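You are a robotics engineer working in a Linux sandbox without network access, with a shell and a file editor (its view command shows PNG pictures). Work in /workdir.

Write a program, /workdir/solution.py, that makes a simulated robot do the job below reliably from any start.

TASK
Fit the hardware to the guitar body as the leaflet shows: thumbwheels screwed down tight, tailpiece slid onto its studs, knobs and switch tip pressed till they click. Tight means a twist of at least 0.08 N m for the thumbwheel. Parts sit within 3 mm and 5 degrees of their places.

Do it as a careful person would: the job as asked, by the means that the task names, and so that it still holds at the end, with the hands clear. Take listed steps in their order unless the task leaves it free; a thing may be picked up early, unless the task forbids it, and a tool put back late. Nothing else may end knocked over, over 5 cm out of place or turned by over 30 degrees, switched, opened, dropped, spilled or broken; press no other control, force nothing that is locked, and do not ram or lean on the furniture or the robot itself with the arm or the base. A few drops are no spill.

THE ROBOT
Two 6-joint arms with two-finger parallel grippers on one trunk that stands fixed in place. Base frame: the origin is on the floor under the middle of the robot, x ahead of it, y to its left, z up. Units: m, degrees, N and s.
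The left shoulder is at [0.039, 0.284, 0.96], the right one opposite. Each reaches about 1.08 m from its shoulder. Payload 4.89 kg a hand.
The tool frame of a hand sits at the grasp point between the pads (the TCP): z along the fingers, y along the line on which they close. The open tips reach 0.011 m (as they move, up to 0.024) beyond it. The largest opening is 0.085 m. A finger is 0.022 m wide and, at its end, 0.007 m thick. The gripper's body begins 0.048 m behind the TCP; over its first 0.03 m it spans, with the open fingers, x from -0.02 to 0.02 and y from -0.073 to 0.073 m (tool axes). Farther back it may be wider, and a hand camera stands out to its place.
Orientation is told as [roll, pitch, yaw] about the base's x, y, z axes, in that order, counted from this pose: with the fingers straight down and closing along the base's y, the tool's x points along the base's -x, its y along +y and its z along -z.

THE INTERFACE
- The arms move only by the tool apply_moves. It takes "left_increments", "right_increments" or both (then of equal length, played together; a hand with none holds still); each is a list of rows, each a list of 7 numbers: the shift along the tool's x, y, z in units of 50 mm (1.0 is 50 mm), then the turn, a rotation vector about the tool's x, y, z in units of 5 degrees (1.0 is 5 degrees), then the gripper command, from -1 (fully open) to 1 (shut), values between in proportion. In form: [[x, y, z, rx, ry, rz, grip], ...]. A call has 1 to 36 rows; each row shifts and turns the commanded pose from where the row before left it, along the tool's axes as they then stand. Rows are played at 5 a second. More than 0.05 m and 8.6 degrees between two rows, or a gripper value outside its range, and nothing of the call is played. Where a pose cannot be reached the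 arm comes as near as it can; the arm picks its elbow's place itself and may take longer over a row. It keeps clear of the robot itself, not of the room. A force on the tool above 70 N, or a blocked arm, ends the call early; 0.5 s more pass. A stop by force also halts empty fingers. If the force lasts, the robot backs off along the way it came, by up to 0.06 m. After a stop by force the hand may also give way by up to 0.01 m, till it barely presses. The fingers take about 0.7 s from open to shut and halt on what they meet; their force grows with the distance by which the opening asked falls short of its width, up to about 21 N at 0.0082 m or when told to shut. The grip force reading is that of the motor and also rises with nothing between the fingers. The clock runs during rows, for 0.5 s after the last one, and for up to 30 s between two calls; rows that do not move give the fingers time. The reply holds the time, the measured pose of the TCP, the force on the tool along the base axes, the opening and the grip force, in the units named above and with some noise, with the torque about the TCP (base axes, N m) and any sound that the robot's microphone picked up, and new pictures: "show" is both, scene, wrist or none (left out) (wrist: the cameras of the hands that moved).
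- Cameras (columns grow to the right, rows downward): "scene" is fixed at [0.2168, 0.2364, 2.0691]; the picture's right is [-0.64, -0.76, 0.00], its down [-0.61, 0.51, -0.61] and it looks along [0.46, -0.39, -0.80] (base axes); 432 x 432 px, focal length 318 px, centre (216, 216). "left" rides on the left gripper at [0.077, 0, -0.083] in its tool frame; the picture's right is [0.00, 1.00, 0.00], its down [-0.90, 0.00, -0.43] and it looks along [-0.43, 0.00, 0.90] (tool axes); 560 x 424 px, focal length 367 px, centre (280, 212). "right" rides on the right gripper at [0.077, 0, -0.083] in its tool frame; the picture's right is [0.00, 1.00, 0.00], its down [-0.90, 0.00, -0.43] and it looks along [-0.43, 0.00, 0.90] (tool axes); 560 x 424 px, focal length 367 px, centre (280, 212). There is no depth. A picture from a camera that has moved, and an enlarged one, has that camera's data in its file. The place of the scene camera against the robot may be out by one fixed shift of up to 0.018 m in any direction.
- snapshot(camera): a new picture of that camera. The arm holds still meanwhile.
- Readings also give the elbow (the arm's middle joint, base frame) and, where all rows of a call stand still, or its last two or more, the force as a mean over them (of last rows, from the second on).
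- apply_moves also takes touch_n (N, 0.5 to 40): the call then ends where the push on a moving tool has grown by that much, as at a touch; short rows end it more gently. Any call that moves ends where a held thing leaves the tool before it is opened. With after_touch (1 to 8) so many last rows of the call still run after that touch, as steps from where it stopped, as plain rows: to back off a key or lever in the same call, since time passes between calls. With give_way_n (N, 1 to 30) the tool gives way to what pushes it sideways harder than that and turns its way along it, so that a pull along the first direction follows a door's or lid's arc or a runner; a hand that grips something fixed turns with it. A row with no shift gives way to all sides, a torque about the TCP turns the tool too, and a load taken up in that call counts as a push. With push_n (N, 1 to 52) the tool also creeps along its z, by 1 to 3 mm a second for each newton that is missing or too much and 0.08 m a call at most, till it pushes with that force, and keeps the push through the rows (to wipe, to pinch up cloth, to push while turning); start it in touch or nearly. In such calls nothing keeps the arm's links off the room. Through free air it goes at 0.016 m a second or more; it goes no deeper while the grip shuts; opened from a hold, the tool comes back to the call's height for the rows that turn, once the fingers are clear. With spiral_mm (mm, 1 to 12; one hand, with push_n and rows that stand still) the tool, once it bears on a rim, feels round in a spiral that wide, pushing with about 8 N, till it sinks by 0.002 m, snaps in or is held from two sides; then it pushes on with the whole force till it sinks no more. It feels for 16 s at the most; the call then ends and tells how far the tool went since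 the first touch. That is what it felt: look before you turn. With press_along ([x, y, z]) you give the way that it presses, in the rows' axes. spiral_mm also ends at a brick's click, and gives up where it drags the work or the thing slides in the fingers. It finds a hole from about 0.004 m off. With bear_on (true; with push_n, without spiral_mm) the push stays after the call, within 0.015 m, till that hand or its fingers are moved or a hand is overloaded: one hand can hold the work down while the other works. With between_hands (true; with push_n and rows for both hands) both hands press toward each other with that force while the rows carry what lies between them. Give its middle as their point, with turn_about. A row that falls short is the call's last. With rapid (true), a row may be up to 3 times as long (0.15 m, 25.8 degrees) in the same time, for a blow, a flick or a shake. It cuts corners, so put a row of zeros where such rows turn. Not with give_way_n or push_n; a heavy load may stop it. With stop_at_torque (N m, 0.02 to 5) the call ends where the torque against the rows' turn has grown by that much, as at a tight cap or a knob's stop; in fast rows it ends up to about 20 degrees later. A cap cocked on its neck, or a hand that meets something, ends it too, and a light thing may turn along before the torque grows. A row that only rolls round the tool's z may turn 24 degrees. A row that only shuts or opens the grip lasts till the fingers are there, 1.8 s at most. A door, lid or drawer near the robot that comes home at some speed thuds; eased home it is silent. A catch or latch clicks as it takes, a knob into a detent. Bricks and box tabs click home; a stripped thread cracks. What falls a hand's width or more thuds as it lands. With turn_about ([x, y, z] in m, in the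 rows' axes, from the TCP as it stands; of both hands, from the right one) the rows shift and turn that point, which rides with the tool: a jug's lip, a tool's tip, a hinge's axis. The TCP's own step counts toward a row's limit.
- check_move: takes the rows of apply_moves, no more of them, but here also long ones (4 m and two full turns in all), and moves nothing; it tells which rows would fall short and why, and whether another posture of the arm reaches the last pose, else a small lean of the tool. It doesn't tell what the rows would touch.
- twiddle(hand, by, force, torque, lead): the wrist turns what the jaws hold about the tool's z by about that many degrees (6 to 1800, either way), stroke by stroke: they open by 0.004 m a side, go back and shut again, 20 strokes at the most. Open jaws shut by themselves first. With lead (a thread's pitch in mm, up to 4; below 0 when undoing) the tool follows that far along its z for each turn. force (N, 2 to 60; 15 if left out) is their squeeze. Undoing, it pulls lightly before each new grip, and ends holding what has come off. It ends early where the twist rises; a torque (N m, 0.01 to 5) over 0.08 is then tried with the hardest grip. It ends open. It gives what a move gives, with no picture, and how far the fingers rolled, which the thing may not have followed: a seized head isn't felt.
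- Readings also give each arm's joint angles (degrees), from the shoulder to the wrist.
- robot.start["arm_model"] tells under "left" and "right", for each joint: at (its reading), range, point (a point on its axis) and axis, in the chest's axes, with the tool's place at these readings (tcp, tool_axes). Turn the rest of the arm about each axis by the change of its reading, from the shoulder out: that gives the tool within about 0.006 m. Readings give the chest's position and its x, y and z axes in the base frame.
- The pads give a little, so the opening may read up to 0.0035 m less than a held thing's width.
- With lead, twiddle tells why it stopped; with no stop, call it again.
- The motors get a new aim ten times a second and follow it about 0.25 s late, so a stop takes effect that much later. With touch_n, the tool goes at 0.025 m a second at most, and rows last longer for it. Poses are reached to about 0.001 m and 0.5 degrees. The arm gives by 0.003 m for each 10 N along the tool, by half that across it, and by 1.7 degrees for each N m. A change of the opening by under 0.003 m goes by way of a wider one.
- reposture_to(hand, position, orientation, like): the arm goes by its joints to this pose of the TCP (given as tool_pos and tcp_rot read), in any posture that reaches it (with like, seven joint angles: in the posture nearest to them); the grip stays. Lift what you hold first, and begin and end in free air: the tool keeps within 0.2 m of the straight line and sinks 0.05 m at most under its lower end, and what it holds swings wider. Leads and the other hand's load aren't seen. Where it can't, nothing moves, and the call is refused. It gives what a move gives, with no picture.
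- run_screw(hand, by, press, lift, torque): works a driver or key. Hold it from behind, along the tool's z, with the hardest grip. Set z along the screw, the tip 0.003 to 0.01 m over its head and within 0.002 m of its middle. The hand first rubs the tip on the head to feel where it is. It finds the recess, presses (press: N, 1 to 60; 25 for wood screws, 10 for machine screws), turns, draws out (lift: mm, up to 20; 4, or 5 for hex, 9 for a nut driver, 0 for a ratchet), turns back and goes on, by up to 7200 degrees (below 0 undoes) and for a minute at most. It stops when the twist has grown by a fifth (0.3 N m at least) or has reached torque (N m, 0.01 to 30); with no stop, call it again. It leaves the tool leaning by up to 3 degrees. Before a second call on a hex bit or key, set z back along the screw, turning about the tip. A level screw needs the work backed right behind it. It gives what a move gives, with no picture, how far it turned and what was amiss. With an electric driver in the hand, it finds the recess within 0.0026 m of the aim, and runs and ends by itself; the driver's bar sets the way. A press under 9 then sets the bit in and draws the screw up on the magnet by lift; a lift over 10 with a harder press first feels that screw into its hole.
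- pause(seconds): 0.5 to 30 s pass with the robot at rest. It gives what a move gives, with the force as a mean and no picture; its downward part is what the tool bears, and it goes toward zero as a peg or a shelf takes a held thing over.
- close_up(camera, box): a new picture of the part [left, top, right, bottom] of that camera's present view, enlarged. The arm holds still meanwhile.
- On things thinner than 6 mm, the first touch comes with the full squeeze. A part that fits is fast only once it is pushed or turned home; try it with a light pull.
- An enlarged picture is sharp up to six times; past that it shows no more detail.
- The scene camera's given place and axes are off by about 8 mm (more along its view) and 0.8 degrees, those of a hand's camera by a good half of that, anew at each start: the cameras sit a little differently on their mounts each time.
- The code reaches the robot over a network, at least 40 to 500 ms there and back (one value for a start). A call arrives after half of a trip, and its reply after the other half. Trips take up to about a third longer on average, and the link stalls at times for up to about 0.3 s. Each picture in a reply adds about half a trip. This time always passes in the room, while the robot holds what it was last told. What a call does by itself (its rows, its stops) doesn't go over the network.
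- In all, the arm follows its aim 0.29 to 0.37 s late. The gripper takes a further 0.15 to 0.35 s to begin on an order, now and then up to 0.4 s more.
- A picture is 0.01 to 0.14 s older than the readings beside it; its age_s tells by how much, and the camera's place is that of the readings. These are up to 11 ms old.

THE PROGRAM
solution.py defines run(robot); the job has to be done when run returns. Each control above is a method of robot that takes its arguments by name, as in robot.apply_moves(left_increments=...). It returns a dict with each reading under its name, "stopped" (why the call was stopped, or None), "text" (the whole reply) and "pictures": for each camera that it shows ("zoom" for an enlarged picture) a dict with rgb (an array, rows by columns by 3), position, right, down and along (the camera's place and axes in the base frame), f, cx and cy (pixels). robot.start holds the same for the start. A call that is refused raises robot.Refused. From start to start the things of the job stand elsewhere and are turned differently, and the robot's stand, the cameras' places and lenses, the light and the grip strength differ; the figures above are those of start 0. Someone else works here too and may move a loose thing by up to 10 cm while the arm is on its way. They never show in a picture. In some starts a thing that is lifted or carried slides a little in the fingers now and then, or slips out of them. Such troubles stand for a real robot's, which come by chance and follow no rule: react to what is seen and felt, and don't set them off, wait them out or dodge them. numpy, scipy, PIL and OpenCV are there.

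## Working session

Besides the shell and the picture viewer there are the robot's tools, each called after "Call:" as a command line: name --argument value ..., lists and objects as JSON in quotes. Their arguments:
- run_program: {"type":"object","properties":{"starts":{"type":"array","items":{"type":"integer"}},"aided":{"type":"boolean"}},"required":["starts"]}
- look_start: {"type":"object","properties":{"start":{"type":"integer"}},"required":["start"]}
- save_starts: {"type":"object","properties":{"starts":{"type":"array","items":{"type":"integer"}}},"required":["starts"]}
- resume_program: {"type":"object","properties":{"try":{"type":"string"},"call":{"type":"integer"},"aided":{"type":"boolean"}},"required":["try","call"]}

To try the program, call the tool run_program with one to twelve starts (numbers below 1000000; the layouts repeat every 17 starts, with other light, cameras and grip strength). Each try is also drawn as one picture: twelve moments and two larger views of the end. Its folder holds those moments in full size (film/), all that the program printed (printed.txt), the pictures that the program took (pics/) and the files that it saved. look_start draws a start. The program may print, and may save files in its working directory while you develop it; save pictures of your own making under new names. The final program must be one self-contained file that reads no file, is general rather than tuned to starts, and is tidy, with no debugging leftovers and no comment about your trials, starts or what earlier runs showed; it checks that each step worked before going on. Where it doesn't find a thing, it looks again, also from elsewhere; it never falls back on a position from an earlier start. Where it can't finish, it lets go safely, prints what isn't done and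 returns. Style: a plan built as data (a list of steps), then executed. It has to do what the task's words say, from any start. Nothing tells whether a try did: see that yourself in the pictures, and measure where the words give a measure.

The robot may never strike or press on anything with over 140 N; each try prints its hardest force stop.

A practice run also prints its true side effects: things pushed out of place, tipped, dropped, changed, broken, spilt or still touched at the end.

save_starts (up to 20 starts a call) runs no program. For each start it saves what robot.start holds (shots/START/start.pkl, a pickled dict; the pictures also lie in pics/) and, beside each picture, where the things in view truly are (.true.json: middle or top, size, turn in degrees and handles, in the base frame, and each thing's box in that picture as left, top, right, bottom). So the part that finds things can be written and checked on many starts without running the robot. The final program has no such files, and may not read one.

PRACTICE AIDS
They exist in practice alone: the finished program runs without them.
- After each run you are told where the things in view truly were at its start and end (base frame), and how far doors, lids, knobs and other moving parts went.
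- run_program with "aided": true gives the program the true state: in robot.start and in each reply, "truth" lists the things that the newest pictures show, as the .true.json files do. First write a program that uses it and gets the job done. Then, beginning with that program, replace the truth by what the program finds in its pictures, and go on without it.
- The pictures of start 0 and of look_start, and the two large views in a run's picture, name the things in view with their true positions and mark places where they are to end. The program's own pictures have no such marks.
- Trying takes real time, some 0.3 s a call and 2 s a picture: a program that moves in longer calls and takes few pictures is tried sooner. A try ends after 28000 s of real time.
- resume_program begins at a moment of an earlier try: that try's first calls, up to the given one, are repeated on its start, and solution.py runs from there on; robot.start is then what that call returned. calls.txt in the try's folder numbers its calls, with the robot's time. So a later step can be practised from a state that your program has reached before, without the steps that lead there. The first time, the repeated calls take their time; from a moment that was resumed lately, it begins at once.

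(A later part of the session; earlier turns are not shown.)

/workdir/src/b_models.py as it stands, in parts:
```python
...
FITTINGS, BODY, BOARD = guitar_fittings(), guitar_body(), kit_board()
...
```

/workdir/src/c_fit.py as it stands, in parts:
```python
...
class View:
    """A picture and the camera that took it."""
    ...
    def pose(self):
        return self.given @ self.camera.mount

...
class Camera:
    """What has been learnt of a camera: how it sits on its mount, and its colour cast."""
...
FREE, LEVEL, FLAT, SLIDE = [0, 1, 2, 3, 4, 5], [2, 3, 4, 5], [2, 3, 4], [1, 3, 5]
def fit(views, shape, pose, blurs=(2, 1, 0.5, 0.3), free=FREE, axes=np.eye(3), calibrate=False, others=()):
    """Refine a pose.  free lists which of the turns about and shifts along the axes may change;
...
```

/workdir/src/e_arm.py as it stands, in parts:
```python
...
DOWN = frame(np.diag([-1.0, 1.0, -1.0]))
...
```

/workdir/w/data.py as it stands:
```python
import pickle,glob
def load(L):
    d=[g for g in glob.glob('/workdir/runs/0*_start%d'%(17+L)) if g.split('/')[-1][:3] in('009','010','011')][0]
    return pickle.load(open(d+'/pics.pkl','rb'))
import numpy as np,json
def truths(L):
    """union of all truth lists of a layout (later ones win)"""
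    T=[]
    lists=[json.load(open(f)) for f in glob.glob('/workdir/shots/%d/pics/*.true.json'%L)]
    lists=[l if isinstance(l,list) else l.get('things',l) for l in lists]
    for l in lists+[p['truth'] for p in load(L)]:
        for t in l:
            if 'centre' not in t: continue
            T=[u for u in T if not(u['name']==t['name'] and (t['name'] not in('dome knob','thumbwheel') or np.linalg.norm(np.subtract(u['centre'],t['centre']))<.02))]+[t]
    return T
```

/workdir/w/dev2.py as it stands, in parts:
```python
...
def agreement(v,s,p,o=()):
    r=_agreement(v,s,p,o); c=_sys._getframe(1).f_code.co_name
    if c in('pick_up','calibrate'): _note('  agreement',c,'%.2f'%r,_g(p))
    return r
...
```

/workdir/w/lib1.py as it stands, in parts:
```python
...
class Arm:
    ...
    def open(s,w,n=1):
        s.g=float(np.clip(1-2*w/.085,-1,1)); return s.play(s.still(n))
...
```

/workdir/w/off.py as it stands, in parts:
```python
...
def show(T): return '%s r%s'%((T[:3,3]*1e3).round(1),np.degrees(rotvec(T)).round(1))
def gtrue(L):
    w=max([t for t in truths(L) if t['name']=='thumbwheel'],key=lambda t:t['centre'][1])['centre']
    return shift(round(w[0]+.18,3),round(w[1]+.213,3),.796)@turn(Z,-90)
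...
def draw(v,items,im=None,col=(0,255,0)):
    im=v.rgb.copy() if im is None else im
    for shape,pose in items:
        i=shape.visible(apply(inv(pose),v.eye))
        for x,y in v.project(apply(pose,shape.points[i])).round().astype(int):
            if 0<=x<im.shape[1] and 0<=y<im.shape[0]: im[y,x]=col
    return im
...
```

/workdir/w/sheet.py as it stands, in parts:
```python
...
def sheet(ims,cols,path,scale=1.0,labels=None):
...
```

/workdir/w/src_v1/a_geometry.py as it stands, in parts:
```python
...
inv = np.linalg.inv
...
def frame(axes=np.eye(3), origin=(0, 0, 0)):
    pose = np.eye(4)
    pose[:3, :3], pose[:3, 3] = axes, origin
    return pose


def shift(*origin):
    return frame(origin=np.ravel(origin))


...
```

View /workdir/runs/014_start6/film.png

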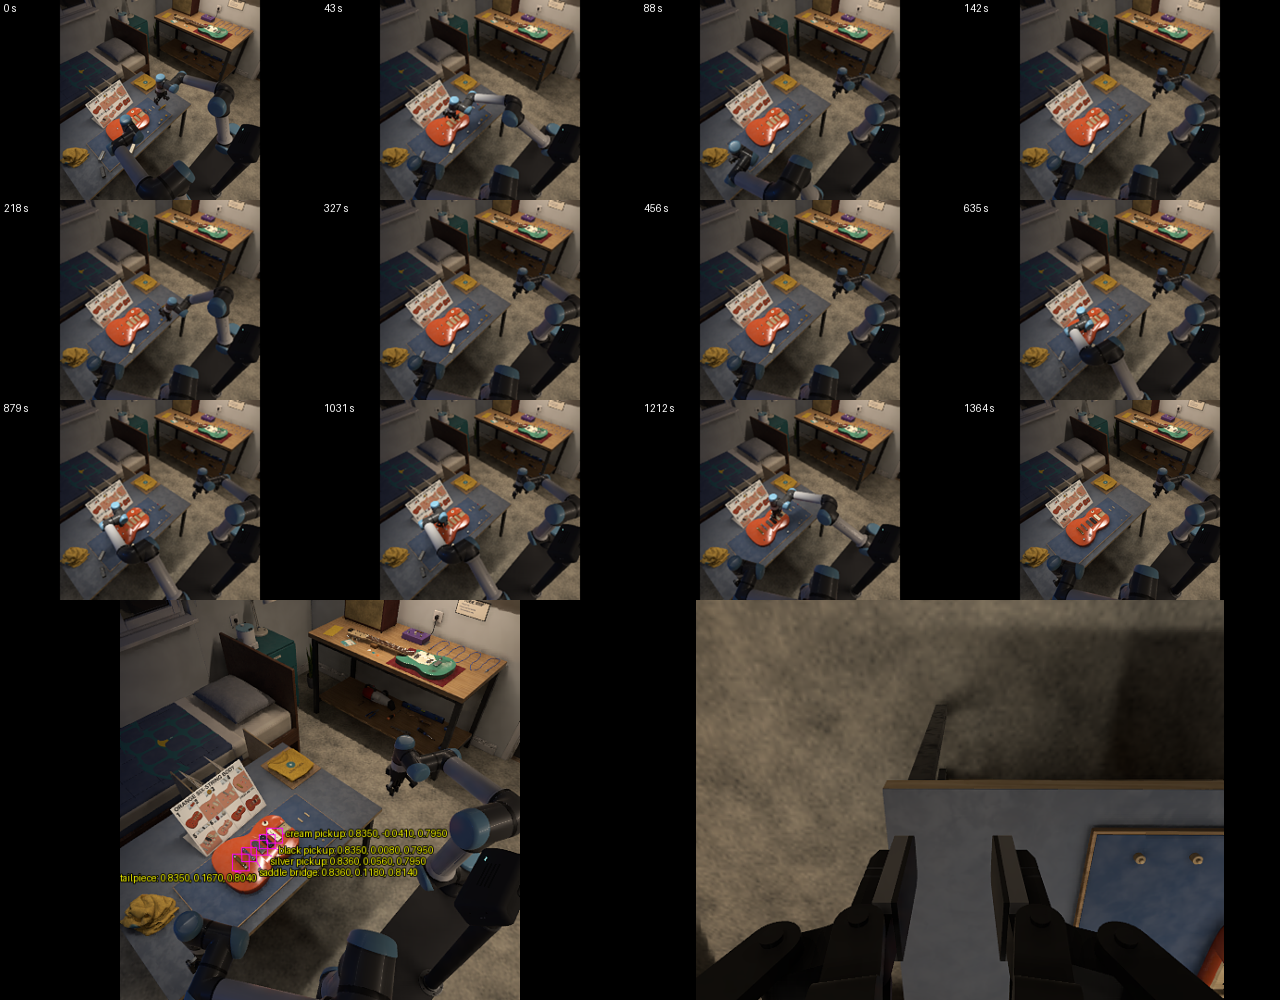

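```bash
cd /workdir; grep ">>" runs/014_start6/spy.txt | grep -v "state\|  best" | cut -c7-190 | head -130
```

```text
 find_guitar [840.  -5. 800.] r[ -0.  -0. -90.] 0.67
 find_guitar [835.   0. 800.] r[ -0.  -0. -90.] 0.80
   agreement calibrate 0.49 [-4.9  0.6 -4. ] r[ 0.   0.  -0.3] tilt0
   agreement calibrate 0.46 [ 0.1  0.  -0.3] r[ 0.   0.  -0.1] tilt0
 calibrate True [834.6   7.8 796.1] r[ -0.   -0.  -90.3] ['[ 0.3 -0.9  6.9] r[0.2 0.2 0.8]', '[ 4.   3.1 -0.3] r[ 0.1 -0.6  0.3]']
 ===== near thumbwheel
 sites [[[190.0, 4.0], [-488.0, -174.0], [330.0, -76.0], [-416.0, -60.0], [186.0, -194.0], [-188.0, -204.0], [-620.0, 38.0], [-526.0, 142.0], [-592.0, 38.0], [-524.0, 46.0], [-490.0, 6
 MAKE_OUT [190.   4. -31.] ('bridge', '[185.7   6.5 -37. ] r[-0.  -0.   1.2] tilt0', 'bright -0.11 sd 0.27 warm 0.36')
 MAKE_OUT [-488. -174.  -45.] ('pickup', '[-486.1 -176.6  -43.1] r[  0.   -0.  158.2] tilt0', 'bright -0.97 sd 0.30 warm 0.26')
 MAKE_OUT [330. -76. -31.] ('tailpiece', '[336.3 -73.8 -34.5] r[ -0.   -0.  -92.2] tilt0', 'bright -0.33 sd 0.36 warm 1.08')
 MAKE_OUT [-416.  -60.  -31.] ('pickup', '[-413.7  -59.1  -28.8] r[  0.  -0. 118.] tilt0', 'bright -0.34 sd 0.20 warm 0.21')
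 MAKE_OUT [ 186. -194.  -31.] ('bridge', '[ 174.  -208.5  -51.3] r[100.2 -97.9  42.7] tilt133', 'bright -0.20 sd 0.17 warm 0.07')
 MAKE_OUT [-188. -204.  -31.] ('pickup', '[-189.8 -202.4  -28.5] r[  0.   -0.  117.8] tilt0', 'bright 0.33 sd 0.40 warm 0.50')
 MAKE_OUT [  24. -180.  -31.] ('knob', '[  23.8 -179.3  -32.4] r[ 0. -0. 88.] tilt0', 'bright -0.24 sd 0.32 warm 0.14')
 MAKE_OUT [-654.   56.  -45.] None
 MAKE_OUT [330. -16. -31.] ('switch tip', '[331.1 -13.6 -33. ] r[-0.  -0.  92.5] tilt0', 'bright -0.44 sd 0.24 warm 1.16')
 MAKE_OUT [ 284. -176.  -23.] ('thumbwheel', '[ 283.8 -177.8  -30.5] r[ 0.  -0.  91.1] tilt0', 'bright -0.58 sd 0.27 warm 0.75')
 MAKE_OUT [-124. -104.   11.] None
 MAKE_OUT [-188.  -98.   11.] None
 MAKE_OUT [ 218. -176.  -31.] ('thumbwheel', '[ 213.9 -178.3  -30.5] r[-0.  -0.  91.3] tilt0', 'bright -0.56 sd 0.33 warm 0.96')
 MAKE_OUT [-544.  158.  -45.] None
 MAKE_OUT [  -4. -120.  -31.] ('thumbwheel', '[  22.9 -125.3  -49.3] r[-55.1  68.3  64.4] tilt82', 'bright -0.53 sd 0.34 warm 0.12')
 MAKE_OUT [ 100. -214.  -31.] ('thumbwheel', '[  79.6 -214.1  -38.3] r[-65.1  64.1  75.1] tilt83', 'bright 0.01 sd 0.09 warm 0.81')
 MAKE_OUT [134.  52.  11.] None
 MAKE_OUT [ 168. -188.  -31.] ('knob', '[ 169.9 -188.5  -32.4] r[ 0. -0. 91.] tilt0', 'bright -0.12 sd 0.42 warm 0.17')
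 PICK thumbwheel left [ 213.9 -178.3  -30.5] r[-0.  -0.  91.3] tilt0 cost 1.5 cant 0 lean 0 open 7 tip [ 0.  0. -2.]
   agreement pick_up 0.86 [ 214.3 -178.2  -30.5] r[-0.  -0.  90.6] tilt0
   sight thumbwheel [-0.4 -0.  -0.3] [ 0.  -0.5  0. ] a0.90
   sight thumbwheel [-1.6  0.   1.3] [-0.  0.  0.] a0.79
   descend [ 0.5 -0.4  7.4]
 ===== near thumbwheel
 REVIEW thumbwheel [-109.9  -37.3   13.8] r[ -0.    0.  133.2] tilt0 fast False
 ===== near thumbwheel
 REVIEW thumbwheel [-110.   -37.2    7.3] r[   4. -180.   -0.] tilt180 fast True
 ===== far thumbwheel
 PICK thumbwheel left [ 283.8 -177.8  -30.5] r[ 0.  -0.  91.1] tilt0 cost 1.8 cant 0 lean 8 open 7 tip [ 0.  -0.9 -1.1]
   agreement pick_up 0.88 [ 284.2 -177.9  -30.5] r[ 0.  -0.  90.6] tilt0
   sight thumbwheel [-0.7 -0.   0.5] [ 0. -1. -0.] a0.84
   sight thumbwheel [-1.4  0.   1.2] [ 0.   0.2 -0. ] a0.83
   descend [-0.   0.6 -0. ]
 ===== far thumbwheel
 REVIEW thumbwheel [-110.5   36.9   13.7] r[173.4 -48.2   0. ] tilt180 fast False
 ===== far thumbwheel
 REVIEW thumbwheel [-109.9   36.9    7.3] r[   4.8 -179.9    0. ] tilt180 fast True
 ===== bridge
 PICK bridge right [185.7   6.5 -37. ] r[-0.  -0.   1.2] tilt0 cost 1.7 cant 0 lean 0 open 3 tip [ 0. -0.  1.]
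   agreement pick_up 0.57 [185.7   6.7 -37. ] r[-0.  -0.   1.2] tilt0
   sight bridge [ 0.2  0.  -0.9] [0.  0.7 0. ] a0.43
   sight bridge [ 0.2  0.  -1. ] [0.  0.8 0. ] a0.44
   descend [-0.   0.6  0. ]
 ===== bridge
 REVIEW bridge [ 139.2 -140.1  -37. ] r[ -0.    0.  119.2] tilt0 fast False
 PICK bridge left [ 139.2 -140.1  -37. ] r[ -0.    0.  119.2] tilt0 cost 1.4 cant 0 lean 8 open 7 tip [0.  1.3 3.4]
   agreement pick_up 0.59 [ 139.5 -139.8  -37. ] r[ -0.    0.  119.1] tilt0
   sight bridge [-0.  -0.  -0.7] [-0.   0.2 -0. ] a0.55
   sight bridge [ 0.4 -0.  -0.9] [-0.  1.  0.] a0.51
   descend [0.3 0.1 0. ]
 ===== bridge
 REVIEW bridge [-110.     0.2   16.4] r[  0.   -0.  179.8] tilt0 fast False
 ===== tailpiece
 PICK tailpiece right [336.3 -73.8 -34.5] r[ -0.   -0.  -92.2] tilt0 cost 1.8 cant 0 lean 32 open 7 tip [0.  3.8 1. ]
   agreement pick_up 0.65 [336.4 -73.4 -34.5] r[ -0.   -0.  -91.9] tilt0
   sight tailpiece [ 0.4 -0.   0.8] [ 0.  -2.2  0. ] a0.63
   sight tailpiece [ 0.2 -0.   0.3] [ 0. -1.  0.] a0.60
   descend [-0.1  0.6  0.3]
 ===== tailpiece
 REVIEW tailpiece [-159.1   -0.1    8.5] r[-0.   0.  -0.1] tilt0 fast False
 ===== silver pickup
 PICK pickup left [-413.7  -59.1  -28.8] r[  0.  -0. 118.] tilt0 cost 0.8 cant 0 lean 0 open 7 tip [0. 0. 6.]
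   agreement pick_up 0.67 [-413.5  -58.4  -28.8] r[  0.   -0.  117.9] tilt0
   sight pickup [-0.4 -0.  -0.1] [-0.   0.1 -0. ] a0.60
   sight pickup [-0.8 -0.   0.2] [ 0.   0.1 -0. ] a0.58
   descend [ 0.3  0.2 -0.1]
 ===== silver pickup
 REVIEW pickup [-48.    0.7  -1.2] r[  0.    0.  179.6] tilt0 fast False
 ===== black pickup
 PICK pickup left [-486.1 -176.6  -43.1] r[  0.   -0.  158.2] tilt0 cost 0.8 cant 0 lean 0 open 7 tip [0. 0. 6.]
   agreement pick_up 0.71 [-486.  -176.5  -43.1] r[  0.   -0.  158.5] tilt0
   sight pickup [-0.6  0.   0.6] [-0. -0. -0.] a0.63
   sight pickup [-0.5 -0.   0.3] [-0.   0.4 -0. ] a0.65
   descend [ 0.1 -0.1  0. ]
 ===== black pickup
 REVIEW pickup [ 0.  -0.2 -1. ] r[ -0.    0.  179.5] tilt0 fast False
 ===== cream pickup
 PICK pickup right [-189.8 -202.4  -28.5] r[  0.   -0.  117.8] tilt0 cost 0.8 cant 0 lean 0 open 7 tip [0. 0. 6.]
   agreement pick_up 0.74 [-190.  -202.3  -28.5] r[  0.   -0.  117.8] tilt0
   sight pickup [-0.3 -0.   0.4] [ 0.  -0.1  0. ] a0.63
   sight pickup [0.2 0.  0.1] [0.  0.1 0. ] a0.65
   descend [ 0.2 -0.4  0.3]
 ===== cream pickup
 REVIEW pickup [48.6  0.2 -0.8] r[ -0.   -0.  179.8] tilt0 fast False
 ===== switch tip
 PICK switch tip right [331.1 -13.6 -33. ] r[-0.  -0.  92.5] tilt0 cost 1.3 cant 0 lean 16 open 7 tip [ 0.  -1.9  0.7]
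   agreement pick_up 0.88 [331.4 -13.3 -33. ] r[-0.  -0.  92.1] tilt0
   sight switch tip [-0.6  0.  -0.2] [-0.   0.7  0. ] a0.72
   sight switch tip [-0.4 -0.  -0.5] [0.  0.8 0. ] a0.71
   descend [0.4 0.3 8.2]
 ===== switch tip
 REVIEW switch tip [68.  90.6 16.1] r[  0.   -0.  165.5] tilt0 fast True
 ===== first knob
 PICK knob right [  23.8 -179.3  -32.4] r[ 0. -0. 88.] tilt0 cost 1.0 cant 0 lean 0 open 7 tip [ 0.   0.  -0.3]
   agreement pick_up 0.80 [  24.2 -179.2  -32.4] r[ 0.  -0.  88.3] tilt0
   sight knob [-1. -0.  1.] [0.  0.1 0. ] a0.72
   sight knob [-0.5  0.   0.4] [0.  0.3 0. ] a0.59
   descend [ 0.1 -0.4  9.5]
 ===== first knob
 REVIEW knob [-125.9 -105.3   12.8] r[  0.    0.  150.9] tilt0 fast True
 ===== second knob
 PICK knob left [ 169.9 -188.5  -32.4] r[ 0. -0. 91.] tilt0 cost 1.0 cant 0 lean 0 open 7 tip [ 0.   0.  -0.3]
   agreement pick_up 0.74 [ 170.4 -188.7  -32.4] r[ 0.  -0.  91.2] tilt0
   sight knob [-1.2  0.   0.9] [-0.   0.2 -0. ] a0.72
   sight knob [-0.4  0.  -0.4] [-0.  -0.1  0. ] a0.54
   descend [-0.5 -0.3  9.4]
 ===== second knob
 REVIEW knob [-191.1  -98.4   12.7] r[  0.    0.  151.2] tilt0 fast True
```

```bash
cd /workdir; grep "screw_down" runs/014_start6/spy.txt | grep "stop_at" | cut -c1-250 | sed -e 's/play<screw_down<advance//' -e 's/screw_down<advance<advance//' -e "s/{'stop_at_torque': 0.13}//" | sed -n '1,3p;10,16p'; echo; grep "screw_down" runs/014_start0/spy.txt | grep "stop_at" | cut -c1-220 | sed -e 's/screw_down<advance<advance//' -e "s/{'stop_at_torque': 0.13}//" | sed -n '11,17p;34,44p'; grep -h heard runs/014_*/spy.txt | sed -e 's/.*heard/heard/' | sort | uniq -c
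```

```text
#210 570.4  l n23 [798.1 117.8 821.4] [-0.1, 0.0, -36.4] F[-2.7, -1.2, -0.4] T[0.0, -0.03, 0.0] w20.1  | 
#213 583.2  l n23 [797.9 118.2 823.2] [0.0, 0.0, -36.1] F[-1.2, -1.1, 1.6] T[-0.11, 0.09, 0.0] w20.4  | 
#216 596.0  l n23 [797.7 118.3 822.1] [-0.1, -0.1, -36.1] F[-2.6, -2.5, 0.4] T[-0.02, 0.05, -0.01] w20.3  | 
#237 687.7  l n23 [797.9 118.8 822.8] [-0.2, 0.3, -36.5] F[-1.9, 2.6, -1.1] T[-0.02, 0.02, 0.02] w21.0  | 
#240 700.7  l n23 [797.6 118.9 821.5] [-0.5, 0.1, -36.2] F[-5.2, 3.7, -0.3] T[0.14, 0.09, 0.04] w20.9  | 
#243 713.9  l n23 [798.  118.2 823. ] [0.2, 0.3, -24.0] F[0.3, 1.1, 0.7] T[0.01, 0.0, -0.13] w20.4  | stopped in row 22 (left hand): the torque grew by the amount asked; the commanded pose is now the 
#246 722.6  l n13 [798.3 118.2 822.8] [0.1, -0.1, 147.1] F[-0.5, -0.4, -0.3] T[0.02, -0.01, -0.04] w20.7  | stopped in row 3 (left hand): the torque grew by the amount asked; the commanded pose is now
#280 784.2  l n23 [871.9 118.2 821.7] [-0.1, 0.2, -28.6] F[-3.6, 1.4, 0.6] T[0.04, 0.04, 0.03] w20.8  | 
#283 797.9  l n23 [870.7 118.7 823.9] [0.1, 0.2, -28.4] F[-2.8, 4.9, 3.4] T[0.06, 0.0, 0.06] w20.5  | 
#286 811.5  l n23 [870.4 118.8 820.7] [-0.3, 0.4, -28.4] F[-5.1, 4.9, -2.4] T[0.12, 0.07, 0.0] w20.0  | 

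#359 1042.9  l n23 [897.  119.1 820. ] [-0.3, 0.2, -28.0] F[-6.8, 2.6, 0.3] T[0.08, 0.17, 0.01] w20.1  | 
#362 1057.0  l n23 [897.8 118.7 821. ] [-0.3, 0.3, -24.7] F[0.6, -0.7, 0.3] T[-0.03, 0.04, -0.09] w20.1  | stopped in row 23 (left hand): the torque grew by the amount as
#365 1065.8  l n13 [897.8 118.7 821.6] [0.0, 0.0, 154.6] F[0.4, 0.5, 0.0] T[0.02, 0.01, -0.13] w20.6  | stopped in row 3 (left hand): the torque grew by the amount asked;
#399 1127.7  l n14 [971.  124.4 822.3] [-0.1, -32.0, -76.1] F[-5.9, 4.2, 1.8] T[0.05, 0.1, 0.02] w20.4  | 
#402 1137.4  l n14 [971.1 123.6 822.3] [-0.3, -31.9, -76.0] F[-1.8, 3.6, 2.0] T[0.12, 0.07, 0.05] w20.3  | 
#405 1147.2  l n14 [971.3 123.1 822.1] [0.0, -32.4, -76.1] F[1.1, 0.4, 4.0] T[-0.02, -0.01, 0.02] w20.3  | 
#408 1157.5  l n14 [970.9 124.7 822.5] [-0.6, -31.9, -75.7] F[-7.2, 3.4, 5.6] T[0.06, 0.06, 0.0] w20.7  | 
#459 1327.4  l n13 [966.8 113.8 822.3] [-0.1, -32.1, 34.0] F[-0.4, 0.1, 0.7] T[0.06, 0.01, -0.16] w20.5  | stopped in row 3 (left hand): the torque grew by the amount ask
      1 heard: snap / stopped in row 1 (left hand): the force on the tool changed by as much as was asked; the commanded pose now lies on the row's line, as far along as the tool got
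      1 heard: snap / stopped in row 3 (left hand): it sank and bears again, or is held from two sides; the commanded pose is now the measured one
      4 heard: snap / stopped in row 3 (right hand): it sank and bears again, or is held from two sides; the commanded pose is now the measured one
      1 heard: thud
```

```bash
cd /workdir; grep ">>" runs/014_start0/spy.txt | grep -v "state" | grep -i "bridge" | cut -c7-170 | head -30; echo; cat > w/st.py <<'EOF'
import sys,re,glob
# true/false recognitions
for d in sys.argv[1:]:
    L=[l for l in open(d+'/spy.txt') if '>>' in l]; buf=[]; out=[]
    for l in L:
        m=re.search(r'best (.*?) (\d) (\[.*?\]).*tilt(\d+) e(-?\d+) m(\S+) a(\S+)',l)
        if m: buf.append(m.groups())
        if 'REVIEW' in l or 'review TROUBLE' in l:
            out.append('R:%s e%s a%s'%(buf[0][0][:4],buf[0][4],buf[0][6])); buf=[]
        if 'MAKE_OUT' in l:
            n=buf[-1][1]; last=sorted([b for b in buf if b[1]==n],key=lambda b:-int(b[4]))
            out.append('%s%s/%s t%s e%s m%.2f a%s%s'%('-' if 'None' in l else '',last[0][0][:4],n,last[0][3],last[0][4],min(float(last[0][5]),9),last[0][6],' (%s e%s a%s)'%(last[1][0][:4],last[1][4],last[1][6]) if len(last)>1 and 'None' not in l else '')); buf=[]
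    print(d,'; '.join(out))
EOF
python w/st.py runs/014_start*
```

```text
   best bridge 3 [-314.1  -80.4  -17.4] r[-97.3  22.5 129. ] tilt75 e14 m0.80 a0.28
   best bridge 3 [-301.1 -231.3  -36.3] r[-61.1  52.1  88.1] tilt71 e17 m0.83 a0.30
   best bridge 3 [294.5  52.3 -41.1] r[-30.8  12.6 131.2] tilt26 e72 m0.39 a0.48
 MAKE_OUT [298.  40. -31.] ('bridge', '[294.5  52.3 -41.1] r[-30.8  12.6 131.2] tilt26', 'bright 0.17 sd 0.44 warm 0.35')
   best bridge 3 [-463.2 -221.7  -29.6] r[-41.8  95.3  20.3] tilt103 e15 m1.26 a0.31
   best bridge 3 [ 324.2 -236.8  -53.4] r[ 54.1 -57.   73. ] tilt72 e21 m0.40 a0.30
   best bridge 5 [ 302.8 -216.8  -43.1] r[ 62.3 -64.3  71.6] tilt82 e9 m0.91 a0.26
   best bridge 7 [ 301.7 -233.7  -51.5] r[ 54.7 -58.1  72.4] tilt74 e9 m0.51 a0.26
   best bridge 3 [ 191.7 -204.7  -64.2] r[ 92.1 -90.4  50.9] tilt121 e38 m0.49 a0.70
 MAKE_OUT [ 196. -216.  -45.] ('bridge', '[ 191.7 -204.7  -64.2] r[ 92.1 -90.4  50.9] tilt121', 'bright 0.10 sd 0.16 warm 0.14')
   best bridge 3 [-624.1   22.   -26.8] r[  73.6 -103.3   49.1] tilt120 e-13 m15373870205.69 a0.13
   best bridge 3 [-480.2  115.5  -27.6] r[-51.8  86.6   7. ] tilt101 e-10 m13619726693.39 a0.10
   best bridge 3 [ 147.3 -211.1  -41.5] r[ 79.1 -79.7  62.3] tilt104 e24 m0.34 a0.36
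 ===== bridge
 TROUBLE the bridge cannot be gripped
 ===== bridge
 TROUBLE the bridge cannot be gripped
 ===== bridge
 TROUBLE the bridge cannot be gripped
 ===== bridge
 TROUBLE the bridge cannot be gripped
 ===== bridge
 TROUBLE the bridge cannot be gripped
 ===== bridge
 TROUBLE the bridge cannot be gripped
 ===== bridge
 TROUBLE the bridge cannot be gripped
 ===== bridge
 TROUBLE the bridge cannot be gripped
 ===== bridge

runs/014_start0 pick/3 t0 e76 m0.50 a0.53 (brid e14 a0.28); pick/3 t0 e84 m0.55 a0.57 (brid e17 a0.30); brid/3 t26 e72 m0.39 a0.48 (pick e15 a0.46); pick/3 t2 e94 m0.56 a0.62 (brid e15 a0.31); -tail/7 t2 e33 m0.55 a0.32; brid/3 t121 e38 m0.49 a0.70 (tail e28 a0.70); -pick/3 t99 e-5 m9.00 a0.18; -brid/3 t101 e-10 m9.00 a0.10; tail/3 t150 e33 m0.26 a0.84 (brid e24 a0.36); -thum/3 t83 e-2 m9.00 a0.20; knob/3 t178 e27 m0.59 a0.44 (thum e13 a0.33); -knob/3 t162 e-5 m9.00 a0.17; thum/7 t4 e20 m1.11 a0.40 (knob e-8 a0.16); knob/3 t5 e33 m0.60 a0.50 (thum e9 a0.30); -swit/3 t177 e-5 m9.00 a0.13; -knob/3 t158 e-6 m9.00 a0.17; -knob/3 t161 e-3 m9.00 a0.19; -thum/3 t117 e7 m3.12 a0.30; -thum/5 t73 e3 m3.43 a0.27; -knob/3 t92 e-7 m9.00 a0.09; -swit/3 t90 e-5 m9.00 a0.15; thum/3 t3 e22 m0.95 a0.48 (swit e3 a0.29); -swit/3 t83 e-2 m9.00 a0.19; -thum/3 t103 e1 m6.00 a0.24; -knob/5 t90 e-5 m9.00 a0.03; -thum/7 t68 e2 m2.93 a0.26; thum/3 t86 e2 m6.40 a0.25 (swit e2 a0.62); R:thum e74 a0.85; R:thum e69 a0.82; R:thum e63 a0.79; R:thum e56 a0.77; R:thum e61 a0.76; R:thum e57 a0.78Traceback (most recent call last):
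  File "/workdir/w/st.py", line 9, in <module>
    out.append('R:%s e%s a%s'%(buf[0][0][:4],buf[0][4],buf[0][6])); buf=[]
                               ~~~^^^
IndexError: list index out of range
```

```bash
cd /workdir; for s in 0 1 3; do grep ">>" runs/014_start$s/spy.txt | head -8 | grep "calib\|find" | cut -c7-220; done; sed -i "s/out.append('R:%s e%s a%s'%(buf\[0\]\[0\]\[:4\],buf\[0\]\[4\],buf\[0\]\[6\])); buf=\[\]/out+=['R:%s e%s a%s'%(b[0][:4],b[4],b[6]) for b in buf[:1]]; buf=[]/" w/st.py; python w/st.py runs/014_start[136] | cut -c1-1500
```

```text
 find_guitar [915.  40. 800.] r[ -0.  -0. -90.] 0.68
 find_guitar [930.  10. 800.] r[ -0.  -0. -90.] 0.81
   agreement calibrate 0.45 [  1.4   7.8 -13.6] r[0. 0. 0.] tilt0
   agreement calibrate 0.50 [ 2.8 -4.2  8.6] r[ 0.  0. -0.] tilt0
 calibrate True [935.4   7.9 794.6] r[ -0.   -0.  -90.1] ['[3.5 1.1 6.3] r[ 0.2 -0.3  0.3]', '[-2.4 -0.3 10.4] r[ 1.3  0.4 -0.2]']
 find_guitar [875. -80. 800.] r[ -0.  -0. -90.] 0.66
 find_guitar [885. -95. 800.] r[ -0.  -0. -90.] 0.80
   agreement calibrate 0.42 [ 1.4  4.  -4.4] r[ 0.   0.  -0.1] tilt0
   agreement calibrate 0.50 [0.  0.5 0.6] r[0.  0.  0.8] tilt0
 calibrate True [884.6 -92.3 796. ] r[ -0.   -0.  -90.5] ['[-5.6 -3.8 15.9] r[-0.2 -0.3  0.4]', '[-1.6 -0.4 -4.8] r[ 0.4 -0.6  0.7]']
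 find_guitar [825.  30. 800.] r[ -0.  -0. -90.] 0.63
 find_guitar [835.  10. 800.] r[  0.   0. -88.] 0.76
   agreement calibrate 0.48 [ 0.9  0.  -3.9] r[ 0.  0. -0.] tilt0
   agreement calibrate 0.44 [-0.1  0.1 -0.5] r[0. 0. 0.] tilt0
 calibrate True [834.9   8.1 795.7] r[ -0.  -0. -90.] ['[-2.6  2.6 -4.4] r[ 0.1 -0.4 -0.3]', '[ 0.2 -0.5  4.1] r[0.1 0.2 0.1]']
runs/014_start1 pick/3 t1 e85 m0.60 a0.57 (brid e17 a0.29); brid/3 t1 e96 m0.45 a0.51 (tail e17 a0.28); pick/3 t1 e98 m0.60 a0.67 (brid e18 a0.32); pick/3 t0 e104 m0.57 a0.66 (brid e27 a0.31); tail/3 t90 e74 m0.59 a0.46 (brid e22 a0.34); knob/3 t1 e64 m0.59 a0.67 (thum e5 a0.27); swit/3 t0 e43 m0.21 a0.74 (thum e1 a0.22); swit/3 t177 e12 m0.39 a0.52 (thum e0 a0.00); thum/3 t179 e59 m0.96 a0.73 (knob e41 a0.67); knob/3 t1 e54 m0.59 a0.63 (thum e17 a0.37); thum/3 t2 e63 m0.97 a0.77 (knob e42 a0.68); R:thum e63 a0.79; R:thum e57 a0.81; R:thum e63 a0.79; R:thum e60 a0.77; R:brid e155 a0.70; -tail/3 t67 e2 m3.74 a0.23; pick/5 t75 e19 m0.48 a0.44 (brid e11 a0.28); -pick/3 t117 e-13 m9.00 a0.09; -pick/3 t127 e-4 m9.00 a0.18; -brid/3 t121 e-0 m9.00 a0.22; -pick/3 t158 e-5 m9.00 a0.15; -brid/5 t131 e4 m2.92 a0.24; -pick/5 t107 e5 m0.84 a0.25; tail/7 t145 e22 m0.25 a0.62 (brid e21 a0.40)
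runs/014_start3 brid/3 t0 e112 m0.45 a0.56 (tail e19 a0.31); pick/3 t1 e77 m0.55 a0.53 (brid e8 a0.28); tail/3 t179 e110 m0.28 a0.55 (brid e21 a0.35); pick/3 t14 e106 m0.61 a0.67 (brid e16 a0.33); pick/3 t0 e79 m0.54 a0.56 (brid e16 a0.31); thum/3 t179 e67 m0.93 a0.79 (knob e44 a0.69); swit/3 t0 e47 m0.20 a0.78 (thum e-3 a0.19); thum/3 t1 e65 m0.95 a0.78 (knob e44 a0.69); -knob/3 t94 e-7 m9.00 a0.15; -swit/3 t93 e-4 m9.00 a0.13; -swit/3 t171 e-1 m9.00 a0.20; knob/3 t89 e43 m0.33 a0.60 (thum e11 a0.34); -swit/5 t83 e1 m1.47 a0.26; -thum/3 t5 e1 m0.74 a0.28; knob/3 t0 e79 m0.47 a0.76 (thum e18 a0.38); R:thum e53 a0.70; R:thum e49 a0.66; R:thum e55 a0.71; R:thum e55 a0.71; R:brid e122 a0.59; R:tail e62 a0.42; R:tail e98 a0.51; R:tail e69 a0.46; R:pick e69 a0.55; R:pick e107 a0.73; R:pick e97 a0.68; R:swit e48 a0.81; R:knob e80 a0.76; R:knob e81 a0.78; R:knob e81 a0.77
runs/014_start6 brid/3 t1 e117 m0.47 a0.57 (pick e38 a0.47); pick/3 t1 e93 m0.57 a0.62 (brid e9 a0.29); tail/3 t2 e111 m0.49 a0.55 (brid e20 a0.34); pick/3 t1 e77 m0.63 a0.55 (brid e14 a0.32); brid/5 t133 e20 m0.52 a0.57 (tail e15 a0.33); pick/3 t1 e98 m0.60 a0.65 (brid e8 a0.28); knob/3 t1 e66 m0.52 a0.78 (thum e29 a0.48); -thum/3 t90 e-4 m9.00 a0.05; swit/3 t0 e46 m0.18 a0.78 (thum e12 a0.40); thum/3 t1 e66 m1.00 a0.79 (knob e44 a0.70); -swit/3 t83 e-6 m9.00 a0.14; -thum/3 t91 e-6 m9.00 a0.16; thum/3 t1 e64 m0.94 a0.78 (knob e43 a0.69); -knob/3 t83 e2 m1.56 a0.25; thum/5 t98 e5 m1.00 a0.49 (swit e3 a0.34); thum/3 t83 e17 m1.88 a0.43 (knob e-2 a0.20); -thum/3 t87 e-0 m9.00 a0.22; knob/3 t1 e64 m0.56 a0.76 (thum e24 a0.43); R:thum e58 a0.75; R:thum e54 a0.71; R:thum e61 a0.78; R:thum e52 a0.69; R:brid e133 a0.62; R:brid e127 a0.61; R:tail e76 a0.49; R:pick e73 a0.57; R:pick e106 a0.73; R:pick e96 a0.68; R:swit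 e46 a0.79; R:knob e81 a0.78; R:knob e87 a0.82
```

```bash
cd /workdir/w; cat >> off.py <<'EOF'
def runpics(d):
    o=pickle.load(open('/workdir/runs/%s/pics.pkl'%d,'rb'))
    return o
def mkview(p,cam):
    q=dict(p,rgb=cv2.imdecode(p['rgb'],1))
    if p['side']=='scene': return View(q,cam)
    T=frame(Rotation.from_euler('xyz',p['tcp_rot'],degrees=True).as_matrix(),p['tool_pos'])@DOWN
    return View(q,cam,T,p['width'])
def layout(d): return int(d.split('start')[1])%17
EOF
cat > k1.py <<'EOF'
from off import *
d='014_start0'; o=runpics(d); g=gtrue(layout(d))
for side in('right','left'):
    cam=Camera(); V=[mkview(p,cam) for p in o if 'calibrate' in p['name'] and p['side']==side]
    print(side,[ (v.pose[:3,2].round(2).tolist(),v.pose[:3,0].round(1).tolist()) for v in V])
    p=fit(V,FITTINGS,shift(.002,-.003,.004)@g,(5,4,3),FLAT)
    for b in (3,3,2,2,1,1,.5,.3,.3,.3,.3,.3):
        p=fit(V,FITTINGS,p,(b,),LEVEL,calibrate=True); print(b,show(inv(g)@p),show(cam.mount),'%.2f'%agreement(V,FITTINGS,p))
    cam.mount=frame(); fit(V,FITTINGS,g,(3,3,2,2,1,1,.5,.3,.3),[],calibrate=True); print('fixed',show(cam.mount),'%.2f'%agreement(V,FITTINGS,g))
    if side=='right': sheet([draw(v,[(FITTINGS,g)]) for v in V],3,'v.png',1)
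EOF
python k1.py
```

```text
right [([0.01, 0.25, -0.97], [0.1, -1.0, -0.2]), ([0.57, 0.57, -0.6], [-0.8, 0.5, -0.3]), ([0.68, -0.09, -0.73], [0.6, 0.6, 0.5]), ([0.52, -0.19, -0.83], [0.9, 0.2, 0.5]), ([0.1, 0.54, -0.84], [-0.6, -0.6, -0.5])]
3 [ 1.5 -3.3  5.9] r[ 0.   0.  -0.1] [-2.2  3.9 -4.5] r[ 0.4  0.2 -0.3] 0.45
3 [ 3.2 -6.3 12. ] r[ 0.  0. -0.] [ -2.2   7.1 -10.8] r[ 0.4  0.2 -0.3] 0.44
2 [ 3.3 -6.5 12.6] r[0. 0. 0.] [ -2.    7.5 -11.4] r[ 0.4  0.2 -0.3] 0.45
2 [ 3.1 -6.1 11.8] r[0. 0. 0.] [ -2.1   7.2 -10.6] r[ 0.4  0.2 -0.4] 0.44
1 [ 1.3 -2.7  5.1] r[0. 0. 0.] [-1.9  3.9 -3.7] r[ 0.5  0.1 -0.3] 0.45
1 [ 1.3 -2.8  5.1] r[0. 0. 0.] [-1.9  3.9 -3.8] r[ 0.5  0.1 -0.3] 0.45
0.5 [-0.5  0.5 -1.5] r[ 0.   0.  -0.1] [-1.5  0.6  2.9] r[ 0.5  0.  -0.2] 0.46
0.3 [-2.2  3.3 -7.3] r[ 0.   0.  -0.1] [-1.4 -2.1  8.8] r[ 0.5 -0.  -0.2] 0.45
0.3 [-2.7  4.2 -9.2] r[ 0.   0.  -0.2] [-1.4 -3.  10.8] r[ 0.5 -0.  -0.1] 0.45
0.3 [-2.8  4.4 -9.6] r[ 0.   0.  -0.2] [-1.4 -3.3 11.2] r[ 0.5 -0.  -0.1] 0.45
0.3 [-2.7  4.3 -9.3] r[ 0.   0.  -0.2] [-1.4 -3.1 10.9] r[ 0.5 -0.  -0.1] 0.45
0.3 [-2.7  4.2 -9.2] r[ 0.   0.  -0.2] [-1.5 -3.1 10.8] r[ 0.5 -0.  -0.1] 0.45
fixed [-1.5  1.6  1.3] r[ 0.5  0.  -0.2] 0.45
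left [([0.1, 0.03, -0.99], [-0.5, -0.9, -0.1]), ([0.76, 0.06, -0.65], [-0.4, 0.8, -0.4]), ([0.4, -0.59, -0.7], [0.9, 0.0, 0.5]), ([-0.14, -0.3, -0.94], [0.5, -0.9, 0.2]), ([0.33, 0.33, -0.89], [-0.9, 0.2, -0.3])]
3 [-0.3  0.6 -0.9] r[0.  0.  0.2] [2.3 0.2 6. ] r[-0.  -0.1 -0.2] 0.45
3 [-0.2  0.6 -1.4] r[0.  0.  0.2] [3.  0.3 6.6] r[ 0.  -0.2 -0.1] 0.48
2 [-0.2  0.6 -1.1] r[0.  0.  0.2] [2.9 0.5 6.4] r[ 0.  -0.2 -0.1] 0.49
2 [-0.2  0.6 -1.1] r[0.  0.  0.2] [3.  0.5 6.4] r[ 0.  -0.2 -0.1] 0.49
1 [-0.1  0.5 -0.9] r[0.  0.  0.2] [3.  0.8 6.1] r[ 0.1 -0.2 -0.1] 0.49
1 [-0.1  0.5 -0.9] r[0.  0.  0.2] [3.  0.8 6.1] r[ 0.1 -0.2 -0.1] 0.49
0.5 [-0.1  0.3 -1.1] r[ 0.   0.  -0.1] [3.4 0.9 6.1] r[ 0.1 -0.3  0.2] 0.50
0.3 [-0.   0.2 -1. ] r[ 0.   0.  -0.2] [3.6 1.2 5.9] r[ 0.2 -0.4  0.3] 0.50
0.3 [-0.   0.2 -1. ] r[ 0.   0.  -0.2] [3.6 1.2 5.9] r[ 0.2 -0.4  0.3] 0.50
0.3 [-0.   0.2 -1. ] r[ 0.   0.  -0.2] [3.6 1.2 5.9] r[ 0.2 -0.4  0.3] 0.50
0.3 [-0.   0.2 -1. ] r[ 0.   0.  -0.2] [3.6 1.2 5.9] r[ 0.2 -0.4  0.3] 0.50
0.3 [-0.   0.2 -1. ] r[ 0.   0.  -0.2] [3.6 1.2 5.9] r[ 0.2 -0.4  0.3] 0.50
fixed [3.4 1.7 5.1] r[ 0.2 -0.3  0.2] 0.49
```

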